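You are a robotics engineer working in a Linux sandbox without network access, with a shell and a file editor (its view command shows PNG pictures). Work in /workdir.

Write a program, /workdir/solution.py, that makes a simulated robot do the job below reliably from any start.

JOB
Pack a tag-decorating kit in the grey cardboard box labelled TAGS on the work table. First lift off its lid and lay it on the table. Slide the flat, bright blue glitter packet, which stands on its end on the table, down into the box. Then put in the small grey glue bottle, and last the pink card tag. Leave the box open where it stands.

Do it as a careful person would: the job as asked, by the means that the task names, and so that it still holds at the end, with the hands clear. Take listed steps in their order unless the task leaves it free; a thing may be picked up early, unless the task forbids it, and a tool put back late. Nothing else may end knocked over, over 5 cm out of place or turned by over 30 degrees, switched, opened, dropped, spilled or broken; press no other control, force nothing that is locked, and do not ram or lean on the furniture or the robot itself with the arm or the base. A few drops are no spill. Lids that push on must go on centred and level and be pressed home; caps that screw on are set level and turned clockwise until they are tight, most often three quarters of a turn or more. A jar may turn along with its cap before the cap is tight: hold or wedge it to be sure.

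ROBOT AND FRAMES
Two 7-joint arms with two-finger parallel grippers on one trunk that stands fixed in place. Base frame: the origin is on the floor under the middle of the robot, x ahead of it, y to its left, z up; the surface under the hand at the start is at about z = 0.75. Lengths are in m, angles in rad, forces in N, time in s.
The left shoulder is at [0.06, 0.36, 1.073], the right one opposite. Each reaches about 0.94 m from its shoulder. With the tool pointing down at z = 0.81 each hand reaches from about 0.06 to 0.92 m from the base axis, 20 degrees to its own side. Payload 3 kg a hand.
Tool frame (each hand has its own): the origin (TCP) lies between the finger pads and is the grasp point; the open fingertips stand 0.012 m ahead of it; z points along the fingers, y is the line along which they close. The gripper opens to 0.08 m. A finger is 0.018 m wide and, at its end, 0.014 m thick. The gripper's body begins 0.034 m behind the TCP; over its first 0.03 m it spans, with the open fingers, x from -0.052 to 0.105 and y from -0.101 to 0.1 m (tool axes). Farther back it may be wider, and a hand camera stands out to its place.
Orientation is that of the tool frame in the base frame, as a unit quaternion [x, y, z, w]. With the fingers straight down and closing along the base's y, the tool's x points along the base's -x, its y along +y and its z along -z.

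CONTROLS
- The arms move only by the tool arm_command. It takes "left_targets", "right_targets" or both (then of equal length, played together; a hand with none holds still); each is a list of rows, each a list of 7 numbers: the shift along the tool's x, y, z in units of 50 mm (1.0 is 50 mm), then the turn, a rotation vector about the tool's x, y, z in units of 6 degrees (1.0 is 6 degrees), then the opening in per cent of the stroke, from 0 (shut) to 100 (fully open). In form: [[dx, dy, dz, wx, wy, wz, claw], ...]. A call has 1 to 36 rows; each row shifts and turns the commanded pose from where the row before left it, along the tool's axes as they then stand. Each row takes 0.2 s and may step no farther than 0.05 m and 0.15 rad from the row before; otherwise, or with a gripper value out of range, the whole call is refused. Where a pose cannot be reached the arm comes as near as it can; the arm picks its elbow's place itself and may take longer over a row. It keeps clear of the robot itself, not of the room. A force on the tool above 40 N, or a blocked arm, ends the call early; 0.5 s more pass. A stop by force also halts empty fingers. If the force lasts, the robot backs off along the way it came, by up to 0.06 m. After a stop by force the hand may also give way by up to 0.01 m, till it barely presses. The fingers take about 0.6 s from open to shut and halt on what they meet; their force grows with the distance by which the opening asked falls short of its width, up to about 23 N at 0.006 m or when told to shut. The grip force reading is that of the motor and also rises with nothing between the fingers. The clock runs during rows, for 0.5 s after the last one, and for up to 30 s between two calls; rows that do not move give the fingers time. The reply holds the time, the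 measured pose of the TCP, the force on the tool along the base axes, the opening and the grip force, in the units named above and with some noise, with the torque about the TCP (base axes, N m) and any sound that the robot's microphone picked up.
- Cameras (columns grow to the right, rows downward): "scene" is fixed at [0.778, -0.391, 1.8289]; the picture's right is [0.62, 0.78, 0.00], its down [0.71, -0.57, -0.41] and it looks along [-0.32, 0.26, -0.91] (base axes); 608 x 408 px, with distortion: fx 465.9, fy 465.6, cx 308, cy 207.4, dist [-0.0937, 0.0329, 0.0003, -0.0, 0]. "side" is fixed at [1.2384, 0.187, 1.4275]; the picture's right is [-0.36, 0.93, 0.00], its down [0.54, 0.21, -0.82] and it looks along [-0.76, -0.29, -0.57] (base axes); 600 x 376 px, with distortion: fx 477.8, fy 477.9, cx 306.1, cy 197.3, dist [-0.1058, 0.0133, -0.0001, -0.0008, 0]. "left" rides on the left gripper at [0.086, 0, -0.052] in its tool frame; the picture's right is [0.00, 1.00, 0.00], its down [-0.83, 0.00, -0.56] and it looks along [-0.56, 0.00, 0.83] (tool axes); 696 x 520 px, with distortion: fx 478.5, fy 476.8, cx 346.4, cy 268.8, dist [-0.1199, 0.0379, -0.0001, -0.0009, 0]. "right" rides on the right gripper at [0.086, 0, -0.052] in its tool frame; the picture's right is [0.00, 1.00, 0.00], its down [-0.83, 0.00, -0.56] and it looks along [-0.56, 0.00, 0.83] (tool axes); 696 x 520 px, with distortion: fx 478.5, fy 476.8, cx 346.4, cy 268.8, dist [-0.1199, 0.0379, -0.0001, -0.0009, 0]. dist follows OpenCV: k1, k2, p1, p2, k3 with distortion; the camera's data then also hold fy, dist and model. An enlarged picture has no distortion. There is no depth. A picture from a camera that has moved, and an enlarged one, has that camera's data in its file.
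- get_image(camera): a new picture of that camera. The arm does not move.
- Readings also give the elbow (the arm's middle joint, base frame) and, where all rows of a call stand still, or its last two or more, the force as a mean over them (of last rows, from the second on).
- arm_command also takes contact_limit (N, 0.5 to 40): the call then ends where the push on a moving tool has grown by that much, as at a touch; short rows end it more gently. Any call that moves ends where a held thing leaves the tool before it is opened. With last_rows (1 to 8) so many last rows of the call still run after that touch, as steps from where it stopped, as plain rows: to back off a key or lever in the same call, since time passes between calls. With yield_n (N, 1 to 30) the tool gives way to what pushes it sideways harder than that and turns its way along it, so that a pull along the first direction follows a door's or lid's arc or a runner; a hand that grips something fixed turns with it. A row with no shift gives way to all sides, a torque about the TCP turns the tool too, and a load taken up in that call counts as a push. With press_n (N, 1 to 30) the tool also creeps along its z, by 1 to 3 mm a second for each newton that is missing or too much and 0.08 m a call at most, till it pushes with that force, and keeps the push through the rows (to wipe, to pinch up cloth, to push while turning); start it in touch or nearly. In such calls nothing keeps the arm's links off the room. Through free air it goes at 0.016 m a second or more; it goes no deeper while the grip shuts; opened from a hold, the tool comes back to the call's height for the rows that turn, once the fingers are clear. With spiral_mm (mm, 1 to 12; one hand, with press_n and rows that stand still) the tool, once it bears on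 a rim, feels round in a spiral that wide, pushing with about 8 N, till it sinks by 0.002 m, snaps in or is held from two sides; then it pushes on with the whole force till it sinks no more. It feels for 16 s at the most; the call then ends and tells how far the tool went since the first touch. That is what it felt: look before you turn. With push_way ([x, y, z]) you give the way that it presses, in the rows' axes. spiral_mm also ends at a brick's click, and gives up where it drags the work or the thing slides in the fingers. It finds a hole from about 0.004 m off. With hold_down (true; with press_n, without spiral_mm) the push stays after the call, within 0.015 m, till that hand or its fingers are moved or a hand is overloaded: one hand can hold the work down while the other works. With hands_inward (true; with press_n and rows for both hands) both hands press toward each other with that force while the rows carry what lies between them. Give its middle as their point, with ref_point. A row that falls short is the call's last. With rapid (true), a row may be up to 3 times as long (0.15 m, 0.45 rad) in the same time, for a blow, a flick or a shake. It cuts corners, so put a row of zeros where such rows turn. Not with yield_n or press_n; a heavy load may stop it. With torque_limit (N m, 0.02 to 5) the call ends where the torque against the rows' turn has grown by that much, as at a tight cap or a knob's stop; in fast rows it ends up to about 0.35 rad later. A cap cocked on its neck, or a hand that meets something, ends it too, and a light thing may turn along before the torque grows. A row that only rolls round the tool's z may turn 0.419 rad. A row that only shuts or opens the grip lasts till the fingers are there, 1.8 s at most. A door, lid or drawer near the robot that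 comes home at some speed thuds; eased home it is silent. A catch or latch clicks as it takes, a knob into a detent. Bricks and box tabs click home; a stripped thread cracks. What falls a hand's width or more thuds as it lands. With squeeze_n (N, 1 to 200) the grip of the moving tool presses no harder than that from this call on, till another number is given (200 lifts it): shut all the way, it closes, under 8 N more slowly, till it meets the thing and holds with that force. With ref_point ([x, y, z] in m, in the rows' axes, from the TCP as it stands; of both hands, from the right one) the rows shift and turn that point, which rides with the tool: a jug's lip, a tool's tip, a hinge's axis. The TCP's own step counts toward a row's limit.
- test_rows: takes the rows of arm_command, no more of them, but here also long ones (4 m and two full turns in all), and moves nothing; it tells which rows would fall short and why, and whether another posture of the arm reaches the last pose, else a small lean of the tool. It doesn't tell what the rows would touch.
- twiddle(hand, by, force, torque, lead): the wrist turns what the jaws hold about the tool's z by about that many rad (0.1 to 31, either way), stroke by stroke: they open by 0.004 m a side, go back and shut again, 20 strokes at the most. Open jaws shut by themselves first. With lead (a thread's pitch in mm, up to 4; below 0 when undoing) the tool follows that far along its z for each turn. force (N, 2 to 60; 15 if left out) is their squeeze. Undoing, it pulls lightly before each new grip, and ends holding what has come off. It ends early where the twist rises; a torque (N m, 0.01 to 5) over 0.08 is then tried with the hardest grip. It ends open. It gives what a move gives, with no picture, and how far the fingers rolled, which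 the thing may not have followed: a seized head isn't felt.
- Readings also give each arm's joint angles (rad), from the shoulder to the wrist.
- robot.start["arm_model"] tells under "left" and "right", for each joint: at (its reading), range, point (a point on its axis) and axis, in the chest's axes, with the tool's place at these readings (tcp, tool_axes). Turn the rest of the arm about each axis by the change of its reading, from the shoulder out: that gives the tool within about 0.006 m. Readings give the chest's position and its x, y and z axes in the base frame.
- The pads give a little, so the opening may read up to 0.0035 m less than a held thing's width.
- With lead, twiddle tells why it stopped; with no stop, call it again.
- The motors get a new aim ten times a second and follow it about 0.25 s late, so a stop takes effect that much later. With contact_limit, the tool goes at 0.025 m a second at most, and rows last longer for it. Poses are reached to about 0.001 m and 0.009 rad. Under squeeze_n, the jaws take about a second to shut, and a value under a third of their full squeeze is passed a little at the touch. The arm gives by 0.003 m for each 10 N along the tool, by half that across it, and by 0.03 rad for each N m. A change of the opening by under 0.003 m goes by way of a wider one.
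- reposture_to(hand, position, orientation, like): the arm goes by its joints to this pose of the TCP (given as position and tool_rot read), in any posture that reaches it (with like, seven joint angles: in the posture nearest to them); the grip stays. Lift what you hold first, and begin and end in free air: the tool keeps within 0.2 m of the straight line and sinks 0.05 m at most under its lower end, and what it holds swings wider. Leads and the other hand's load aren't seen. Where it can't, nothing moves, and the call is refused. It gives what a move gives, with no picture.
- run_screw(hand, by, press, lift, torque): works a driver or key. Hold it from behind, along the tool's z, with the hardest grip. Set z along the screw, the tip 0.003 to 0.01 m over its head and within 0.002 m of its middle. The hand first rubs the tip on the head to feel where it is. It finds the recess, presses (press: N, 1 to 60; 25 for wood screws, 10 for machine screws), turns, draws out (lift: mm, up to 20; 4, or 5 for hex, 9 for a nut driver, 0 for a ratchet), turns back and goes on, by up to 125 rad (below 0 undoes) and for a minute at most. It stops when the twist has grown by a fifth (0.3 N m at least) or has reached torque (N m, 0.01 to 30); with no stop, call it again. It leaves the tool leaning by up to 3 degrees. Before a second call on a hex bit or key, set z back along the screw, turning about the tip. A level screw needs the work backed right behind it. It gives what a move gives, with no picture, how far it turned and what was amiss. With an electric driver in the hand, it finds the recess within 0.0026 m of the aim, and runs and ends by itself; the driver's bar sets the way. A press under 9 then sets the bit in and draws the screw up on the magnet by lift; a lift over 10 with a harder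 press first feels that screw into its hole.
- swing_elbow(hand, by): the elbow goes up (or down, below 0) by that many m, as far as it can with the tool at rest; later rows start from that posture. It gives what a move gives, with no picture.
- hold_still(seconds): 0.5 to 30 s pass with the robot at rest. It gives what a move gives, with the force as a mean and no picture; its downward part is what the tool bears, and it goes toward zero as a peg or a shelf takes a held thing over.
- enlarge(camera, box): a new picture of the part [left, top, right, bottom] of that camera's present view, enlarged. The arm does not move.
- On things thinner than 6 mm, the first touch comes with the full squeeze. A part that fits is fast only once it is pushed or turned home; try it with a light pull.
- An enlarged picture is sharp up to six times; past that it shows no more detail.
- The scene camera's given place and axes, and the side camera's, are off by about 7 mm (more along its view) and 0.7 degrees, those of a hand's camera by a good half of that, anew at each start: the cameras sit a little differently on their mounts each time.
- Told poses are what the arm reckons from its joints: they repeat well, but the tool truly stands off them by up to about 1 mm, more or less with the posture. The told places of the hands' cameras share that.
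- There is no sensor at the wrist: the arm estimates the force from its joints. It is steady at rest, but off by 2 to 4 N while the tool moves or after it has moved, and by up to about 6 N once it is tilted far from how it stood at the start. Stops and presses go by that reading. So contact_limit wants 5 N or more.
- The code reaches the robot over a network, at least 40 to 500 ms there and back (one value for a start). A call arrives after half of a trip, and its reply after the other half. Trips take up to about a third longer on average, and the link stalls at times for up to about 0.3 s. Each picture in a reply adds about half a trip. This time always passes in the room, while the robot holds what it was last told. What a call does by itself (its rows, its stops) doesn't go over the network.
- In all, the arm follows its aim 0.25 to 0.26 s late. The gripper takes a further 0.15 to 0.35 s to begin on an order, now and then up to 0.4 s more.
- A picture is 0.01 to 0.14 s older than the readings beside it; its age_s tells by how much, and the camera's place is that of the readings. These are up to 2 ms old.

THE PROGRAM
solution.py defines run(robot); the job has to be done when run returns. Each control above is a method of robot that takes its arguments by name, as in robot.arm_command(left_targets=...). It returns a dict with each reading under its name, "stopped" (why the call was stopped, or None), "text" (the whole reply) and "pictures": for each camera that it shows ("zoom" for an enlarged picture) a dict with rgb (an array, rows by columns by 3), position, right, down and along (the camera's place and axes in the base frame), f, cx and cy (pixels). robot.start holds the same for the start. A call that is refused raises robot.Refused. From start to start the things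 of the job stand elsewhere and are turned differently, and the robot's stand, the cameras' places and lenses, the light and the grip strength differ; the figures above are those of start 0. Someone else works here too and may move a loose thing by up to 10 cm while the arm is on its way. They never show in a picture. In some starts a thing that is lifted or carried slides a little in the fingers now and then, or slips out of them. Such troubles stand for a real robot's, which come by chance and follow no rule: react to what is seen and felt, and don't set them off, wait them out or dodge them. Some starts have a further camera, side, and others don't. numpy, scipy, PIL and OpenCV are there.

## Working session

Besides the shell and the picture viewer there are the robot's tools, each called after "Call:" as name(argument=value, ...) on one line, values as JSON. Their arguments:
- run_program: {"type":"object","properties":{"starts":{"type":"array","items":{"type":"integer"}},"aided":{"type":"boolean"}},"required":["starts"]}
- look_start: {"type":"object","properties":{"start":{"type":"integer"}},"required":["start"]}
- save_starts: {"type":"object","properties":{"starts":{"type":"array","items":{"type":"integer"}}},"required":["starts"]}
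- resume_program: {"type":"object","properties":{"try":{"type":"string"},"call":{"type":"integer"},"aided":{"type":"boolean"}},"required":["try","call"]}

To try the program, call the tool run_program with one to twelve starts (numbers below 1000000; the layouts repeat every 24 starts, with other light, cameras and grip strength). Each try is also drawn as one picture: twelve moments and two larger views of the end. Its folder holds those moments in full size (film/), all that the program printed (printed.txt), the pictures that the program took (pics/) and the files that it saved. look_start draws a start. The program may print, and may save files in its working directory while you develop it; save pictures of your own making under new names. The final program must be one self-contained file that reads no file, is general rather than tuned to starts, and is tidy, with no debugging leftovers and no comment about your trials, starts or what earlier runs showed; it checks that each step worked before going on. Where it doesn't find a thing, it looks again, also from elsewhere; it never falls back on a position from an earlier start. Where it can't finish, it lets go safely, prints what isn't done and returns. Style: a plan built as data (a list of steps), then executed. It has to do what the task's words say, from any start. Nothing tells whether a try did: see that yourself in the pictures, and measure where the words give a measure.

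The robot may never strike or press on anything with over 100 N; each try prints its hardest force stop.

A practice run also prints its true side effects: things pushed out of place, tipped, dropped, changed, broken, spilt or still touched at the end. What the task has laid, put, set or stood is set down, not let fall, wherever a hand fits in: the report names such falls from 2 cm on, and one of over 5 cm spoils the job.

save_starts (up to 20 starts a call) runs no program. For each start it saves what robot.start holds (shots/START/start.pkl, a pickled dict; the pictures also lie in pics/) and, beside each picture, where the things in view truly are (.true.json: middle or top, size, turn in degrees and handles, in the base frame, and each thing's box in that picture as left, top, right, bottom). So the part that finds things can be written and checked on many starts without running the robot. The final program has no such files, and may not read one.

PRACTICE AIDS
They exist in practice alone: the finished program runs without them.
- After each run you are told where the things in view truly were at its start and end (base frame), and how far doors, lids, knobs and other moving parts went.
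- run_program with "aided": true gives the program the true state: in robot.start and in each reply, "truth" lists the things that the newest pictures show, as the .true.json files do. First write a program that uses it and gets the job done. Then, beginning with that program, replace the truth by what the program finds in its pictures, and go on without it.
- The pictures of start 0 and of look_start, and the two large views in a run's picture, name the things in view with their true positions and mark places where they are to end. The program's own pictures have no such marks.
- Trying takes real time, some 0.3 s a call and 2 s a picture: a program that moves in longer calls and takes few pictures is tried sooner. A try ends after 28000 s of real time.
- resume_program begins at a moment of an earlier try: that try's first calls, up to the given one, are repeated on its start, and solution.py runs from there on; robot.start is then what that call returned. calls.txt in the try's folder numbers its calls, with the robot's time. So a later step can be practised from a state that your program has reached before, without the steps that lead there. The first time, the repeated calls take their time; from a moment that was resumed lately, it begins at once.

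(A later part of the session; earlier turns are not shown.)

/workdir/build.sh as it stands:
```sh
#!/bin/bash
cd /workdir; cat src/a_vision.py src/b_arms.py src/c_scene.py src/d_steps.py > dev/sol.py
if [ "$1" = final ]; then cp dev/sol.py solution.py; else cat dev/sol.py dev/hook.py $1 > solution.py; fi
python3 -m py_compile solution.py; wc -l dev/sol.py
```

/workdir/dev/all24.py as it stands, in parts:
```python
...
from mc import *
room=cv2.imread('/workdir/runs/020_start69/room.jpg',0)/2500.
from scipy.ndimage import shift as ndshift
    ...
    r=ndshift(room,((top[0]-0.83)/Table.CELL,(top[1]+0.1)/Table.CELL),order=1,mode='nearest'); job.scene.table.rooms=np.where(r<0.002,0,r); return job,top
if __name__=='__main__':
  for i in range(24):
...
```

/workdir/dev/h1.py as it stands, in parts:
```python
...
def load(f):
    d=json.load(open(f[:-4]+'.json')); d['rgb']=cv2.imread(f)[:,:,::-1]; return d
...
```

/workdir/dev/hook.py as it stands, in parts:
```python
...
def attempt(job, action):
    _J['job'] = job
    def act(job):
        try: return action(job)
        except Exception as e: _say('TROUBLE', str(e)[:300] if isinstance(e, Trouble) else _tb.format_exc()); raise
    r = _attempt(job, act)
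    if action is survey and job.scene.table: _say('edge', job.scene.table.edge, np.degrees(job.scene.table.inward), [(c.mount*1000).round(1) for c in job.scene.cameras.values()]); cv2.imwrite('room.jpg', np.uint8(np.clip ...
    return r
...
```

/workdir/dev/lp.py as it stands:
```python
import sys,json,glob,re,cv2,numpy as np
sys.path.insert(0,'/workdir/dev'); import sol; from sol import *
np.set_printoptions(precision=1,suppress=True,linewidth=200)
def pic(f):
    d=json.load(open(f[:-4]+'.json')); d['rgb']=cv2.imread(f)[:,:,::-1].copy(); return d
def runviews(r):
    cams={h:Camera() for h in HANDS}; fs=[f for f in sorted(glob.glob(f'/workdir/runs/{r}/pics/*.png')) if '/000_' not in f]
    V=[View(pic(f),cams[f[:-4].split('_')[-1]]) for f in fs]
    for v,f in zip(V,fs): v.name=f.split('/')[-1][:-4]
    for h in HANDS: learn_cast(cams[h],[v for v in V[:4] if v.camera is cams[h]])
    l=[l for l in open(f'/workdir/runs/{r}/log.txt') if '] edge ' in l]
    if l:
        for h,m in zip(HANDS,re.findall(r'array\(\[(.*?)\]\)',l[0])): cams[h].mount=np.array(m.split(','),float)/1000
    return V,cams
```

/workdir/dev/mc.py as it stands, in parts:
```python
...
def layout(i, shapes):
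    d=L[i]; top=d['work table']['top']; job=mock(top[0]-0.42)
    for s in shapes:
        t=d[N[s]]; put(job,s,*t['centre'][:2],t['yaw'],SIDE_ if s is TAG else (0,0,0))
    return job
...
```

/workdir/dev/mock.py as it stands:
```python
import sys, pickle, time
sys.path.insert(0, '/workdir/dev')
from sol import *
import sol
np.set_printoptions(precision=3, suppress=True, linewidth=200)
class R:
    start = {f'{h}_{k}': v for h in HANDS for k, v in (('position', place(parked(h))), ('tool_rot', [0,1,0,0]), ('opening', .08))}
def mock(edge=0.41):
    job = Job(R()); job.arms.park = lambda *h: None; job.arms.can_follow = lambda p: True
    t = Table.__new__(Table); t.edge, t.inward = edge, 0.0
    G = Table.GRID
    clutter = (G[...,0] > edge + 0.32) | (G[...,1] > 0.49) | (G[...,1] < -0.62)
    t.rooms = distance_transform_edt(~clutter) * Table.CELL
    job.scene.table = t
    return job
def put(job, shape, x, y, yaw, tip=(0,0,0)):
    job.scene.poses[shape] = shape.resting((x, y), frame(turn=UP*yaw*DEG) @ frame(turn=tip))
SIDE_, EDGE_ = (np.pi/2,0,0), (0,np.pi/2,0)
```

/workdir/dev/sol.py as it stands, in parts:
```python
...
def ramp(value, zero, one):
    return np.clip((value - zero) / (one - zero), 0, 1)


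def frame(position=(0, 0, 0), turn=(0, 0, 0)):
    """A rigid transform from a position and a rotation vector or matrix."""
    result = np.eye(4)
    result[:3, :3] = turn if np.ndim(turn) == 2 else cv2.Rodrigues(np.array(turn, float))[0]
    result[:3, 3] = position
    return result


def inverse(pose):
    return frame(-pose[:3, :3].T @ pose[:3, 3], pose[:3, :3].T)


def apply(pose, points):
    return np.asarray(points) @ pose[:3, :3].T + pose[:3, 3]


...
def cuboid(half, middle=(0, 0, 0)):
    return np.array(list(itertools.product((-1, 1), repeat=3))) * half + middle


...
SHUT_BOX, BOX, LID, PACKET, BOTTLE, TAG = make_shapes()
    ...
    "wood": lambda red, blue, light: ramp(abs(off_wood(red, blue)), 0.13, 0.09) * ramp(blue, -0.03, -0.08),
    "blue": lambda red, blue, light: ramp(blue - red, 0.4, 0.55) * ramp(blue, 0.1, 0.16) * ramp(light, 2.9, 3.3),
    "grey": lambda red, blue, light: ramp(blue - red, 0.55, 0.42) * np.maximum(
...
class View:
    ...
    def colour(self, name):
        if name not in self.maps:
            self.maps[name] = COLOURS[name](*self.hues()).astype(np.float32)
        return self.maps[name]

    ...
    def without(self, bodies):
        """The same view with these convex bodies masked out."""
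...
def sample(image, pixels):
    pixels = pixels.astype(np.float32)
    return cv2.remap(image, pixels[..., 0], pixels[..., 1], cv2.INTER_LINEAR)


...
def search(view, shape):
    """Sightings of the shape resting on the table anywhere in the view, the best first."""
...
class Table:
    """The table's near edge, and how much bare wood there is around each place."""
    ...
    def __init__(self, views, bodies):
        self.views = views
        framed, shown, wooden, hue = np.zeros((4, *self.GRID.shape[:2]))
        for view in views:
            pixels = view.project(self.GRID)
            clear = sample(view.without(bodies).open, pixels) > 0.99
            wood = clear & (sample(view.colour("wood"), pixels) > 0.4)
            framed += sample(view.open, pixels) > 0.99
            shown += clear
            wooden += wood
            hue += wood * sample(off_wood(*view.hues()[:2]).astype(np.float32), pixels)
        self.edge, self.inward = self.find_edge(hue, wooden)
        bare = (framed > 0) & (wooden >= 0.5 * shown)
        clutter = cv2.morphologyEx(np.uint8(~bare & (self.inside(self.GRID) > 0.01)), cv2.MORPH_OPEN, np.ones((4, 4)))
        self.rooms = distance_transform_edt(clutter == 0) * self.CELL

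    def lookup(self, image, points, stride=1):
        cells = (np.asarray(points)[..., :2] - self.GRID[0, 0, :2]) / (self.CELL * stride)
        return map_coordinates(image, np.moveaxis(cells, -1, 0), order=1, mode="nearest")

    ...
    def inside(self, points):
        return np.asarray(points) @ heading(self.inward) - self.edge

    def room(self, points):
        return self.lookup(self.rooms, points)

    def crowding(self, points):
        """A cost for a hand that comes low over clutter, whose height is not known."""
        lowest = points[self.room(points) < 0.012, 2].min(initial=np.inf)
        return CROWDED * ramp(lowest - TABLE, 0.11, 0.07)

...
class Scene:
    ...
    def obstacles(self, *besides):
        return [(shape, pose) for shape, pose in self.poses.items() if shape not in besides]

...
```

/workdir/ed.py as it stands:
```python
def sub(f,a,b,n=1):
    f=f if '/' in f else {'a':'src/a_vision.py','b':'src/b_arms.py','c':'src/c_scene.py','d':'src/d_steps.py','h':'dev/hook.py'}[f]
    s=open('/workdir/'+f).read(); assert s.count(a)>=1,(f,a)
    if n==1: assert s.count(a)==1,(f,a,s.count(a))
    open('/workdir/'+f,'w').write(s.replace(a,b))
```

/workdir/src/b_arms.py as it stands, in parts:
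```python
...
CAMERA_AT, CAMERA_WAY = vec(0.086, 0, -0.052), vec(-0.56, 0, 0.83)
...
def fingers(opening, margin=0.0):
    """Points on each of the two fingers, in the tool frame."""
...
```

View /workdir/pics/a.png

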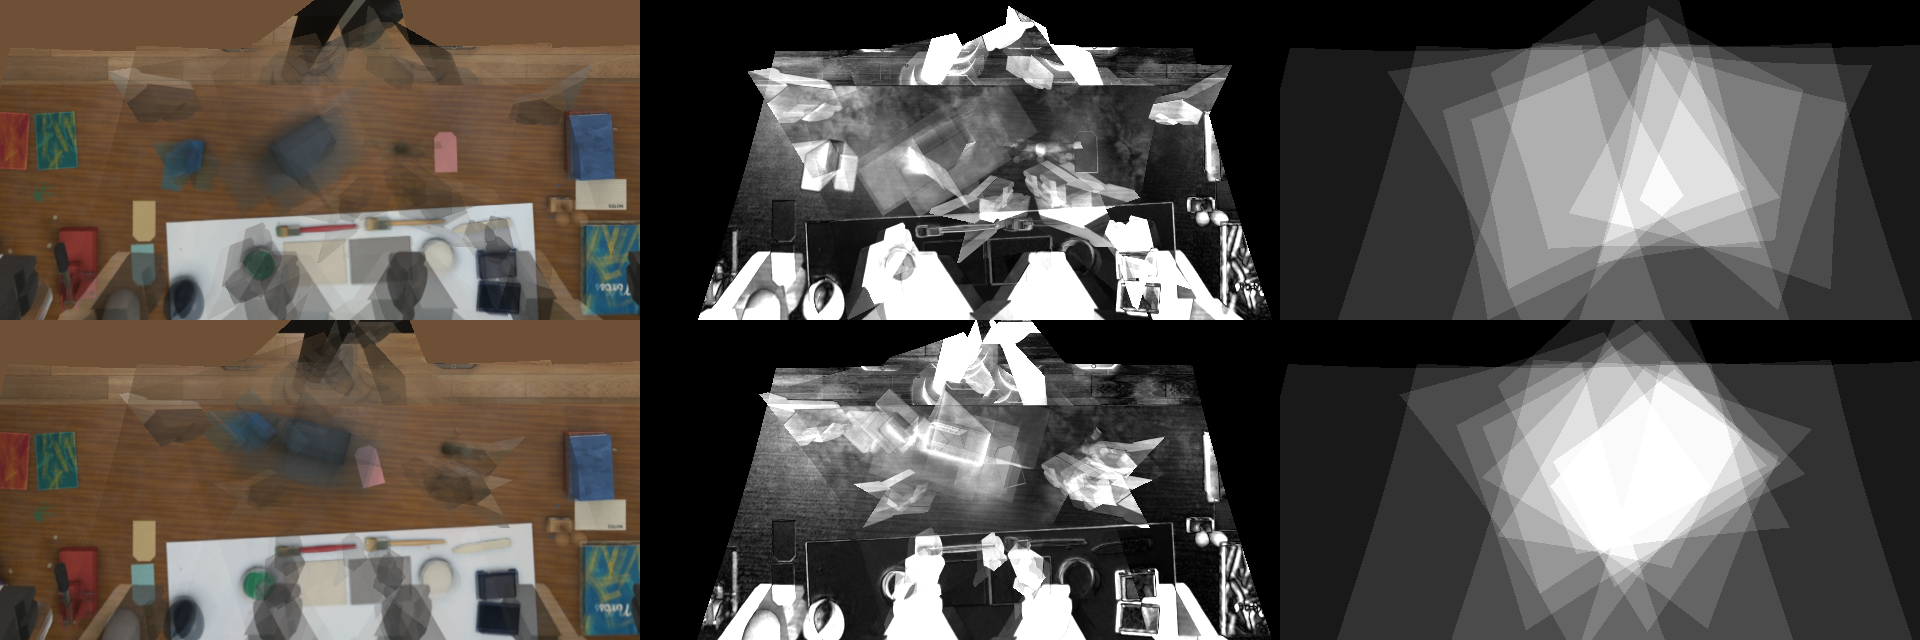

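```bash
cd /workdir && cat > /tmp/e6.py <<'E'
import sys; sys.path.insert(0,'/workdir')
from ed import sub
sub('a','''    "blue": lambda''','''    "paper": lambda red, blue, light: ramp(abs(red), 0.2, 0.14) * ramp(abs(blue), 0.2, 0.14) * ramp(light, 4.4, 4.6),
    "blue": lambda''')
sub('c','''        framed, shown, wooden, hue = np.zeros((4, *self.GRID.shape[:2]))''','''        framed, shown, wooden, papered, hue = np.zeros((5, *self.GRID.shape[:2]))''')
sub('c','''            wooden += wood
''','''            wooden += wood
            papered += clear & ~wood & (sample(view.colour("paper"), pixels) > 0.5)
''')
sub('c','''        bare = (framed > 0) & (wooden >= 0.5 * shown)
        clutter = cv2.morphologyEx(np.uint8(~bare & (self.inside(self.GRID) > 0.01)), cv2.MORPH_OPEN, np.ones((4, 4)))
        self.rooms = distance_transform_edt(clutter == 0) * self.CELL
''','''        self.to_clutter = self.distances((framed == 0) | (wooden < 0.5 * shown))
        self.to_objects = self.distances((framed == 0) | (wooden + papered < 0.5 * shown))

    def distances(self, covered):
        patches = cv2.morphologyEx(np.uint8(covered & (self.inside(self.GRID) > 0.01)), cv2.MORPH_OPEN, np.ones((4, 4)))
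        return distance_transform_edt(patches == 0) * self.CELL
''')
sub('c','self.lookup(self.rooms, points)','self.lookup(self.to_clutter, points)')
sub('c','''        """A cost for a hand that comes low over clutter, whose height is not known."""
        lowest = points[self.room(points) < 0.012, 2].min(initial=np.inf)''','''        """A cost for a hand that comes low over clutter of unknown height, which is anything but flat paper."""
        lowest = points[self.lookup(self.to_objects, points) < 0.012, 2].min(initial=np.inf)''')
sub('h','job.scene.table.rooms*2500','np.vstack([job.scene.table.to_clutter, job.scene.table.to_objects])*2500')
sub('dev/mock.py','t.rooms = ','t.to_clutter = t.to_objects = ')
E
python3 /tmp/e6.py; ./build.sh; cat > dev/mktables.py <<'E'
import sys; sys.path.insert(0,'/workdir/dev')
from lp import *
from mc import layout
T={}
cam=frame(CAMERA_AT,Rotation.from_matrix(np.column_stack([(0,1,0),(-.829,0,-.559),(-.559,0,.829)])).as_matrix())
for f in sorted(glob.glob('/workdir/runs/0[12]*_start*/log.txt'),reverse=True):
    r=f.split('/')[3]; i=int(r.split('start')[1])%24
    l=[l for l in open(f) if '] edge ' in l]
    if i in T or not l or int(r[:3])<15: continue
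    n=int(re.search(r' c(\d+)\]',l[0])[1]); V=[v for v in runviews(r)[0] if int(v.name[:3])<=n]
    V=[v.without(apply(v.told@inverse(cam),fg) for fg in fingers(.08,.004)) for v in V]
    sc=layout(i,(BOX,PACKET,BOTTLE,TAG)).scene
    t=Table(V,[apply(p,cuboid(s.half+.012)) for s,p in sc.obstacles()]); t.views=[]; T[i]=t
pickle=__import__('pickle'); pickle.dump(T,open('/workdir/dev/tables.pkl','wb')); print(sorted(T))
cv2.imwrite('/workdir/pics/a.png',np.vstack([np.hstack([np.uint8(255*(T[i].to_clutter>0)*.5+127*(T[i].to_objects>0))[40:280:2,::2] for i in range(k,k+6)]) for k in range(0,24,6)]))
E
python3 dev/mktables.py && python3 - <<'E'
s=open('/workdir/dev/all24.py').read()
a=s.index('room=cv2'); b=s.index("if __name__")
s=s[:a]+'''T=pickle.load(open('/workdir/dev/tables.pkl','rb'))
def real(i,shapes):
    job=layout(i,shapes); job.scene.table=T[i]; return job,0
'''+s[b:]
open('/workdir/dev/all24.py','w').write(s)
E
python3 dev/all24.py
```

```text
1671 dev/sol.py
[0, 1, 2, 3, 4, 5, 6, 7, 8, 9, 10, 11, 12, 13, 14, 15, 16, 17, 18, 19, 20, 21, 22, 23]
 0 pick 0.6 goal [481. 280.] 60 cost 0.2 crowd [0. 0.] berth r 0.05: ls lT ls cpu 0.5
 1 pick 0.6 goal [529.  78.] 135 cost 1.7 crowd [0. 0.] berth r 0.30: lT ls cpu 0.2
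 2 pick 0.6 goal [530. 280.] 60 cost 0.3 crowd [0. 0.] berth r 0.05: lT ls cpu 0.2
 3 pick 0.8 goal [511. 318.] 90 cost 0.4 crowd [0. 0.] berth r 0.10: rs rs cpu 0.3
 4 pick 1.4 goal [531. 318.] 90 cost 0.6 crowd [0. 0.] berth r 0.10: lT ls cpu 0.2
 5 pick 1.1 goal [570. 360.] 60 cost 1.5 crowd [0. 0.] berth r 0.10: rT rs ls cpu 0.3
 6 pick 1.0 goal [651. 220.] 90 cost 0.1 crowd [0. 0.] berth r 0.10: ls lT ls cpu 0.4
 7 pick 0.6 goal [ 720. -100.] 90 cost 10.4 crowd [4. 0.] berth r 0.10: lT ls ls cpu 0.4
 8 pick 0.6 goal [ 578. -323.] 105 cost 0.0 crowd [0. 0.] berth r 0.15: lT ls cpu 0.2
 9 pick 1.1 goal [538. 202.] 60 cost 0.0 crowd [0. 0.] berth r 0.05: lT ls cpu 0.2
10 pick 0.6 goal [561. 340.] 75 cost 0.2 crowd [4. 0.] berth r 0.10: rT rs cpu 0.2
11 pick 1.4 goal [529. -60.] 150 cost 0.3 crowd [0. 0.] berth r 0.15: lT ls cpu 0.2
12 pick 1.2 goal [610. 160.] 105 cost 0.2 crowd [0. 0.] berth r 0.00: lT ls cpu 0.2
13 pick 1.7 goal [554. -38.] 90 cost 0.2 crowd [0. 0.] berth r 0.15: lT ls ls cpu 0.4
14 pick 1.1 goal [630. 160.] 30 cost 2.7 crowd [0. 0.] berth r 0.10: lT ls cpu 0.2
15 pick 0.6 goal [557. 260.] 90 cost 0.1 crowd [0. 0.] berth r 0.10: rT rs rs cpu 0.4
16 pick 0.6 goal [569.  80.] 135 cost 1.0 crowd [0.  1.2] berth r 0.30: lT ls ls cpu 0.4
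17 pick 0.9 goal [629.  97.] 90 cost 0.1 crowd [0. 0.] berth r 0.25: lT ls ls cpu 0.4
18 pick 0.6 goal [511. 320.] 90 cost 0.4 crowd [0. 0.] berth r 0.00: ls cpu 0.2
19 pick 0.6 goal [580. 300.] 90 cost 0.5 crowd [0. 0.] berth r 0.30: ls ls cpu 0.4
20 pick 0.6 goal [460. 320.] 90 cost 0.0 crowd [0. 0.] berth r 0.10: rT rs cpu 0.2
21 pick 0.6 goal [591. 360.] 30 cost 2.4 crowd [0. 0.] berth r 0.10: ls ls ls cpu 0.6
22 pick 1.4 goal [600. 120.] 135 cost 0.3 crowd [0. 0.] berth r 0.30: lT ls cpu 0.2
23 pick 0.6 goal [529. 240.] 105 cost 0.1 crowd [0. 0.] berth r 0.05: ls cpu 0.2
```

View /workdir/pics/a.png

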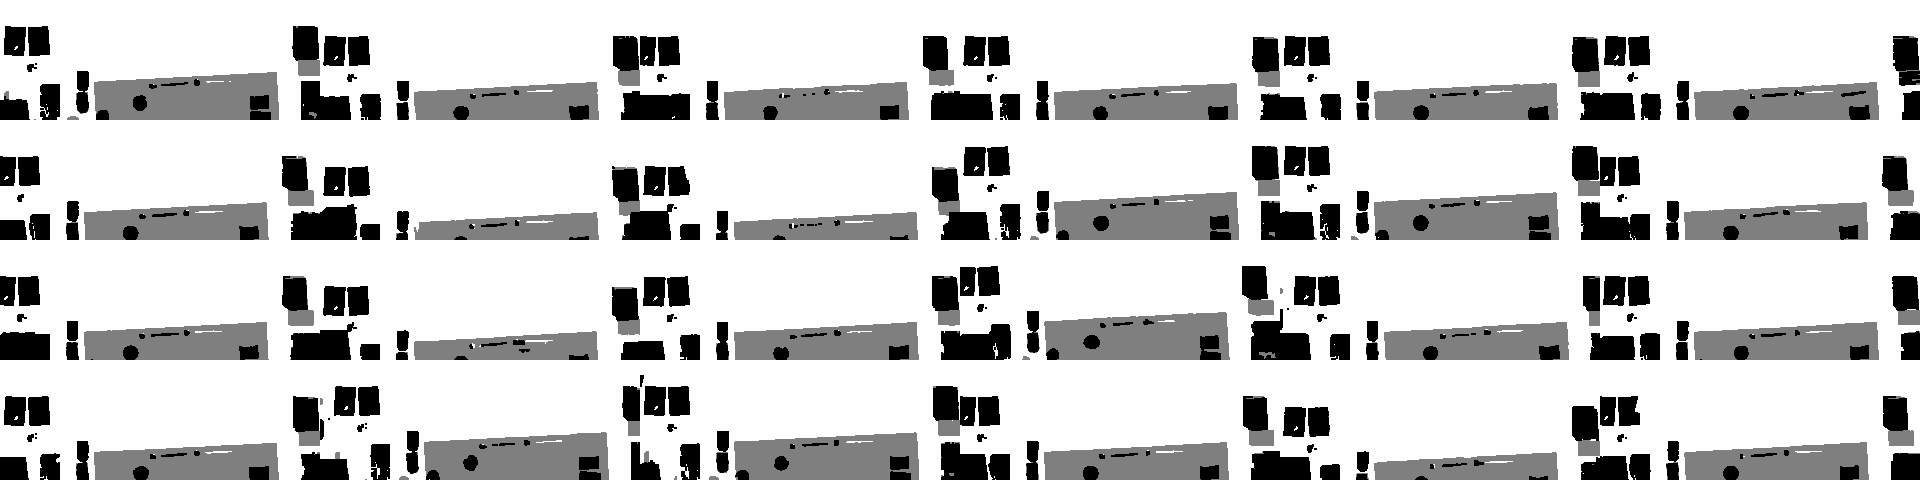

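```bash
cd /workdir && wc -l src/* && cat src/a_vision.py
```

```text
  420 src/a_vision.py
  195 src/b_arms.py
  201 src/c_scene.py
  855 src/d_steps.py
 1671 total
"""Pack a tag-decorating kit: lid off, then glitter packet, glue bottle and card tag into the box."""
import copy
import functools
import itertools
from dataclasses import dataclass
from typing import Callable

import cv2
import numpy as np
from scipy.ndimage import distance_transform_edt, map_coordinates, uniform_filter1d
from scipy.optimize import least_squares
from scipy.spatial.transform import Rotation

TABLE = 0.75
UP = np.array([0.0, 0.0, 1.0])
HANDS = ("left", "right")
DEG = np.pi / 180


class Trouble(Exception):
    """Something did not go as planned; the step may be tried again."""


# ---------------------------------------------------------------- geometry

def vec(*values):
    return np.array(values, float)


def heading(angle):
    return vec(np.cos(angle), np.sin(angle), 0)


def wrap(angle, period=2 * np.pi):
    return (angle + period / 2) % period - period / 2


def ramp(value, zero, one):
    return np.clip((value - zero) / (one - zero), 0, 1)


def frame(position=(0, 0, 0), turn=(0, 0, 0)):
    """A rigid transform from a position and a rotation vector or matrix."""
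    result = np.eye(4)
    result[:3, :3] = turn if np.ndim(turn) == 2 else cv2.Rodrigues(np.array(turn, float))[0]
    result[:3, 3] = position
    return result


def inverse(pose):
    return frame(-pose[:3, :3].T @ pose[:3, 3], pose[:3, :3].T)


def apply(pose, points):
    return np.asarray(points) @ pose[:3, :3].T + pose[:3, 3]


def shifted(pose, shift):
    return frame(shift) @ pose


def place(pose):
    return pose[:3, 3].copy()


def bearing(direction):
    return np.arctan2(direction[1], direction[0])


def apart(a, b):
    return np.linalg.norm(a[:3, 3] - b[:3, 3])


def angle_between(a, b):
    return np.arccos(np.clip((np.sum(a[:3, :3] * b[:3, :3]) - 1) / 2, -1, 1))


def between(a, b, share):
    step = inverse(a) @ b
    return a @ frame(share * place(step), share * Rotation.from_matrix(step[:3, :3]).as_rotvec())


def about(point, turn):
    """The transform that turns by a rotation vector about a point."""
    return frame(point, turn) @ frame(-np.asarray(point))


def tightness(gap, least, ample):
    """A cost: none for an ample gap, one for the least gap that will do, endless below that."""
    return np.inf if gap < least else ramp(gap, ample, least)


# ---------------------------------------------------------------- the things

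def cuboid(half, middle=(0, 0, 0)):
    return np.array(list(itertools.product((-1, 1), repeat=3))) * half + middle


def shell(half, middle=(0, 0, 0), pitch=0.008):
    """Points all over the surface of a cuboid."""
    grid = np.array(list(itertools.product(*[np.linspace(-1, 1, int(2 * h / pitch) + 2) for h in half])))
    return grid[abs(grid).max(1) == 1] * half + middle


def rounded(half, radius):
    ways = np.array([w for w in itertools.product((0, 1), repeat=3) if any(w)], float)
    corner = np.array(half) - radius + radius * ways / np.linalg.norm(ways, axis=1)[:, None]
    return (cuboid(1.0)[:, None] * corner).reshape(-1, 3)


def lathe(*rings):
    angles = np.linspace(0, 2 * np.pi, 24, endpoint=False)
    return np.array([radius * heading(a) + height * UP for radius, height in rings for a in angles])


def turns(count, span, tip=(0, 0, 0)):
    return [frame(turn=UP * span * k / count) @ frame(turn=tip) for k in range(count)]


@dataclass(frozen=True, eq=False)
class Shape:
    """A thing as convex parts about its middle, with its colour and the ways it can rest."""
    name: str
    colour: str
    half: np.ndarray
    parts: list
    rests: list
    symmetry: int = 2

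    def alike(self, pose, other):
        """Of the poses that look the same as this one, the one turned most like the other."""
        return min((pose @ spin for spin in turns(self.symmetry, 2 * np.pi)), key=lambda at: angle_between(at, other))

    def resting(self, spot, rest):
        height = np.abs(rest[2, :3]) @ self.half
        return frame([spot[0], spot[1], TABLE + height], rest[:3, :3])

    def corners(self, pose):
        return apply(pose, np.vstack(self.parts))

    def distance(self, pose, points):
        """How far each point is from the thing's bounding box."""
        return np.linalg.norm(np.maximum(abs(apply(inverse(pose), points)) - self.half, 0), axis=-1)


def make_shapes():
    box, lid = vec(0.0755, 0.041, 0.07), vec(0.08, 0.0455, 0.011)
    packet, bottle, tag = vec(0.0355, 0.02, 0.0555), vec(0.014, 0.014, 0.0425), vec(0.028, 0.0004, 0.05)
    card = [[side * x, y, z] for x, z in ((0.0281, -0.0501), (0.0281, 0.0361), (0.0151, 0.0501))
            for side in (-1, 1) for y in (-tag[1], tag[1])]
    on_side, on_edge = (np.pi / 2, 0, 0), (0, np.pi / 2, 0)
    return (
        Shape("shut box", "grey", vec(*lid[:2], box[2]), [rounded(box, 0.002), rounded(lid, 0.002) + LID_SEAT], turns(12, np.pi)),
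        Shape("box", "grey", box, [rounded(box, 0.002)], turns(12, np.pi)),
        Shape("lid", "grey", lid, [rounded(lid, 0.002)], turns(12, np.pi)),
        Shape("glitter packet", "blue", packet, [rounded(packet, 0.0038)],
              turns(12, np.pi) + turns(12, np.pi, on_side) + turns(12, np.pi, on_edge)),
        Shape("glue bottle", "olive", bottle,
              [lathe((0.012, -0.0425), (0.014, -0.039), (0.014, 0.0075), (0.007, 0.022)),
               lathe((0.008, 0.0255), (0.008, 0.0425))],
              turns(1, 0) + turns(24, 2 * np.pi, on_side), symmetry=360),
        Shape("card tag", "pink", tag, [np.array(card)], turns(24, 2 * np.pi, on_side)),
    )


LID_SEAT = vec(0, 0, 0.062)
SHUT_BOX, BOX, LID, PACKET, BOTTLE, TAG = make_shapes()


# ---------------------------------------------------------------- pictures

def off_wood(red, blue):
    """How far a hue lies off the table's wood: above zero toward pink, below toward green and grey."""
    return red + 0.4 * blue - 0.125


COLOURS = {
    "wood": lambda red, blue, light: ramp(abs(off_wood(red, blue)), 0.13, 0.09) * ramp(blue, -0.03, -0.08),
    "paper": lambda red, blue, light: ramp(abs(red), 0.2, 0.14) * ramp(abs(blue), 0.2, 0.14) * ramp(light, 4.4, 4.6),
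    "blue": lambda red, blue, light: ramp(blue - red, 0.4, 0.55) * ramp(blue, 0.1, 0.16) * ramp(light, 2.9, 3.3),
    "grey": lambda red, blue, light: ramp(blue - red, 0.55, 0.42) * np.maximum(
        ramp(blue - red - 0.2 * ramp(light, 4.0, 5.0), -0.08, 0.02) * ramp(blue, -0.1, -0.03),
        ramp(light, 4.1, 3.8) * ramp(red, 0.14, 0.06)),  # in the shade it takes on the table's tint
    "olive": lambda red, blue, light: (ramp(off_wood(red, blue), -0.07, -0.13) * ramp(blue, -0.02, -0.07)
                                       * ramp(red, -0.26, -0.18)),
    "pale": lambda red, blue, light: ramp(blue - red, 0.2, 0.12) * ramp(light, 3.6, 4.0),
    "pink": lambda red, blue, light: (ramp(off_wood(red, blue), 0.02, 0.08) * ramp(abs(blue), 0.17, 0.11)
                                      * ramp(red, 0.54, 0.46)),
}


class Camera:
    """What is learnt about a hand's camera: how it sits off its told place, and its colour cast."""

    def __init__(self):
        self.mount = np.zeros(6)
        self.cast = 0.0


class View:
    """One picture of a hand's camera, with the parts of it that are hidden by something nearer."""

    def __init__(self, picture, camera):
        self.camera = camera
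        axes = np.column_stack([picture[key] for key in ("right", "down", "along")])
        self.told = frame(picture["position"], Rotation.from_matrix(axes).as_matrix())
        self.focus = vec(picture["f"], picture.get("fy", picture["f"]))
        self.middle = vec(picture["cx"], picture["cy"])
        self.lens = np.array(picture.get("dist", np.zeros(5)), float)
        self.rgb = cv2.GaussianBlur(np.asarray(picture["rgb"], np.float32), (0, 0), 0.8)
        self.open = np.ones(self.rgb.shape[:2], np.float32)
        self.maps = {}

    @property
    def eye(self):
        return self.told @ frame(self.camera.mount[:3], self.camera.mount[3:])

    def rays(self, points):
        local = apply(inverse(self.eye), points)
        return np.clip(local[..., :2] / np.maximum(local[..., 2:], 0.005), -8, 8)

    def project(self, points):
        ray = self.rays(points)
        k1, k2, p1, p2, k3 = self.lens
        square = (ray ** 2).sum(-1, keepdims=True)
        skew = 2 * ray * (ray @ vec(p2, p1))[..., None] + square * vec(p2, p1)
        bent = ray * (1 + square * (k1 + square * (k2 + square * k3))) + skew
        return np.clip(self.middle + self.focus * bent, -9000, 9000)

    def ground(self, pixel, height):
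        """The point at this height that a pixel looks at."""
        bent = (np.array(pixel, float) - self.middle) / self.focus
        ray = cv2.undistortPoints(bent.reshape(1, 1, 2), np.eye(3), self.lens).ravel()
        way = self.eye[:3, :3] @ vec(*ray, 1)
        return place(self.eye) + way * (height - self.eye[2, 3]) / min(way[2], -0.05)

    def doubt(self, shape, pose):
        """By how many pixels the thing's outline may be off, given how well the camera's place is known."""
        error = 0.0005 if self.camera.mount.any() else 0.001
        return max(1, error * self.focus[0] / max(shape.distance(pose, place(self.eye)), 0.06))

    def hues(self):
        logs = np.log(cv2.GaussianBlur(self.rgb, (0, 0), 0.9) + 4)
        red, blue = logs[..., 0] - logs[..., 1], logs[..., 2] - logs[..., 1]
        return red - self.camera.cast, blue + 0.7 * self.camera.cast, logs.mean(2)

    def colour(self, name):
        if name not in self.maps:
            self.maps[name] = COLOURS[name](*self.hues()).astype(np.float32)
        return self.maps[name]

    def cover(self, points):
        """The mask of a convex body."""
        ring = points[cv2.convexHull(self.rays(points).astype(np.float32), returnPoints=False).ravel()]
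        line = np.linspace(ring, np.roll(ring, -1, 0), 8, axis=1).reshape(-1, 3)
        return cv2.fillPoly(np.zeros_like(self.open), [self.project(line).round().astype(np.int32)], 1) > 0

    def without(self, bodies):
        """The same view with these convex bodies masked out."""
        view = copy.copy(self)
        view.open = self.open.copy()
        for body in bodies:
            view.open[self.cover(body)] = 0
        return view


def sample(image, pixels):
    pixels = pixels.astype(np.float32)
    return cv2.remap(image, pixels[..., 0], pixels[..., 1], cv2.INTER_LINEAR)


def outline(view, shape, pose, count=140):
    """Points of the shape's silhouette (in its own frame) and their outward normals in the picture."""
    rings = []
    for part in shape.parts:
        rays = view.rays(apply(pose, part)).astype(np.float32)
        order = cv2.convexHull(rays, returnPoints=False).ravel()
        order = np.append(order, order[0])
        along = np.append(0, np.cumsum(np.linalg.norm(np.diff(rays[order], axis=0), axis=1)))
        rings.append((part[order], rays[order], along))
    step = sum(along[-1] for _, _, along in rings) / count + 1e-9
    points, ahead = [], []
    for index, (corners, _, along) in enumerate(rings):
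        at = np.arange(step / 2, along[-1], step)
        here, there = (np.column_stack([np.interp(s, along, c) for c in corners.T]) for s in (at, at + step / 20))
        keep = np.ones(len(at), bool)
        for _, rays, _ in rings[:index] + rings[index + 1:]:
            side, to = np.diff(rays, axis=0), view.rays(apply(pose, here))[:, None] - rays[:-1]
            keep &= (side[:, 0] * to[..., 1] - side[:, 1] * to[..., 0] < 0).any(1)
        points.append(here[keep])
        ahead.append(there[keep])
    points, ahead = np.vstack(points), np.vstack(ahead)
    pixels = view.project(apply(pose, points))
    tangent = view.project(apply(pose, ahead)) - pixels
    normals = tangent[:, ::-1] * (1, -1) / (np.linalg.norm(tangent, axis=1)[:, None] + 1e-9)
    return points, pixels, normals


def edges(view, shape, pose, reach):
    """For each silhouette point, the edge nearby with the shape's colour on its inner side only."""
    points, pixels, normals = outline(view, shape, pose)
    if not len(points):
        return points, pixels, normals, np.zeros(0, bool), np.zeros(0, bool)
    steps = np.arange(-round(reach) - 5, round(reach) + 5.1, 0.5)
    line = pixels[:, None] + steps[:, None] * normals[:, None]
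    rgb = sample(view.rgb, line)
    slope = np.roll(rgb, -1, 1) - np.roll(rgb, 1, 1)
    slope = np.linalg.norm(slope - 0.6 * slope.mean(2, keepdims=True), axis=2)
    own = sample(view.colour(shape.colour), line)
    if shape.colour == "blue":  # its glossy sides turn grey at a grazing view
        own = np.minimum(own + 0.5 * sample(view.colour("grey"), line), 1)
    own = uniform_filter1d(own, 5, axis=1)
    free = uniform_filter1d(sample(view.open, line), 15, axis=1) > 0.99
    gate = (np.roll(own, 6, 1) - np.roll(own, -6, 1)) * free * (abs(steps) <= reach)
    before, after = np.roll(slope, 1, 1), np.roll(slope, -1, 1)
    score = np.sqrt(slope) * gate * (slope >= before) * (slope > after) / (1 + (steps / reach) ** 2)
    best = (np.arange(len(points)), score.argmax(1))
    fine = 0.25 * (after - before)[best] / np.maximum((2 * slope - before - after)[best], 1e-6)
    found = (score[best] > 0) & (gate[best] > 0.25)
    marks = pixels + normals * (steps[best[1]] + np.clip(fine, -0.25, 0.25))[:, None]
    return points, marks, normals, found, free[:, len(steps) // 2]


ON_TABLE = vec(0.05, 0.05, 1e-5, 1e-5, 1e-5, 0.5)
MOUNT_ERROR = vec(0.004, 0.004, 0.006, 0.007, 0.007, 0.007)


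@dataclass(eq=False)
class Sighting:
    pose: np.ndarray
    match: float
    seen: float

    @property
    def good(self):
        return self.match > 0.62 and self.seen > 0.2

    @property
    def merit(self):
        return self.match * min(self.seen + 0.2, 1)


def fit(views, shape, pose, play=ON_TABLE, pivot=None, camera=None, reaches=(12, 8, 5, 3, 3)):
    """Lay the shape's silhouette on the edges in the views.

    play is how far the pose may shift and turn in the pivot's frame. With a camera, its mount is fitted too.
    """
    pivot = frame(place(pose)) if pivot is None else pivot
    local = inverse(pivot) @ pose
    scale = play if camera is None else np.append(play, MOUNT_ERROR)
    state = np.zeros(6) if camera is None else np.append(np.zeros(6), camera.mount / MOUNT_ERROR)

    def settle(state):
        change = state * scale
        if camera is not None:
            camera.mount = change[6:]
        return pivot @ frame(change[:3], change[3:6]) @ local

    def misses(state, marks):
        pose = settle(state)
        return [((view.project(apply(pose, points)) - pixels) * normals).sum(1) / doubt
                for view, doubt, (points, pixels, normals, _, _) in zip(views, doubts, marks)]

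    def cost(state, marks, soft):
        gaps = np.concatenate([gap[mark[3]] for gap, mark in zip(misses(state, marks), marks)])
        return np.append(0.5 * gaps / (1 + (gaps / soft) ** 2) ** 0.35, state)

    for reach in reaches:
        doubts = [view.doubt(shape, settle(state)) for view in views]
        marks = [edges(view, shape, settle(state), reach * doubt) for view, doubt in zip(views, doubts)]
        state = least_squares(cost, state, args=(marks, reach / 3), x_scale="jac", max_nfev=8).x
    hit = np.concatenate([mark[3] & (abs(gap) < 2) for gap, mark in zip(misses(state, marks), marks)])
    free = np.concatenate([mark[4] for mark in marks])
    return Sighting(settle(state), (hit & free).sum() / max(free.sum(), 1), free.sum() / max(len(free), 1))


def slide(view, shape, pose, field):
    """Move a resting pose to where its outline best encloses the colour; gives a score and that pose."""
    _, pixels, normals = outline(view, shape, pose, 60)
    if len(pixels) < 10:
        return -1, pose
    middle = view.project(place(pose))
    size = np.median(np.linalg.norm(pixels - middle, axis=1))
    shifts = np.stack(np.meshgrid(*[np.linspace(-0.6, 0.6, 17) * size] * 2), -1).reshape(-1, 1, 2)
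    margin = normals * max(3, 0.08 * size)
    inner, outer, core = (sample(field, shifts + p).mean(1) for p in
                          (pixels - margin, pixels + margin, (pixels + middle) / 2))
    score = inner - outer + 0.5 * core
    return score.max(), frame(view.ground(middle + shifts[score.argmax(), 0], pose[2, 3]), pose[:3, :3])


def search(view, shape):
    """Sightings of the shape resting on the table anywhere in the view, the best first."""
    colour = view.colour(shape.colour)
    field = cv2.GaussianBlur((colour - 0.5) * view.open, (0, 0), 1.5)
    mask = cv2.morphologyEx(np.uint8(field > 0.05), cv2.MORPH_OPEN, np.ones((5, 5), np.uint8))
    _, _, stats, middles = cv2.connectedComponentsWithStats(mask)
    face = 4 * np.prod(np.sort(shape.half)[1:])
    guesses = []
    for area, pixel in zip(stats[1:, cv2.CC_STAT_AREA], middles[1:]):
        spot = view.ground(pixel, TABLE + shape.half[2])
        share = area * (np.linalg.norm(spot - place(view.eye)) / view.focus[0]) ** 2 / face
        if 0.12 < share < 6:
            for rest in shape.rests:
                pose = shape.resting(spot, rest)
                guesses.append(slide(view, shape, frame(view.ground(pixel, pose[2, 3]), pose[:3, :3]), field))
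    guesses = sorted(guesses, key=lambda guess: -guess[0])[:6]
    sightings = [fit([view], shape, slide(view, shape, pose, field)[1]) for score, pose in guesses if score > 0.25]
    return sorted(sightings, key=lambda sighting: -sighting.merit)


def learn_cast(camera, views):
    """Set the camera's colour cast so that the table's wood has its usual hue."""
    for _ in range(2):
        red, blue, _ = (np.concatenate([h[::4, ::4].ravel() for h in hue]) for hue in zip(*(v.hues() for v in views)))
        brown = (blue < -0.2) & (blue > -0.55) & (abs(off_wood(red, blue)) < 0.2)
        if brown.any():
            camera.cast += float(np.median(off_wood(red, blue)[brown])) / 0.72
    for view in views:
        view.maps.clear()
```

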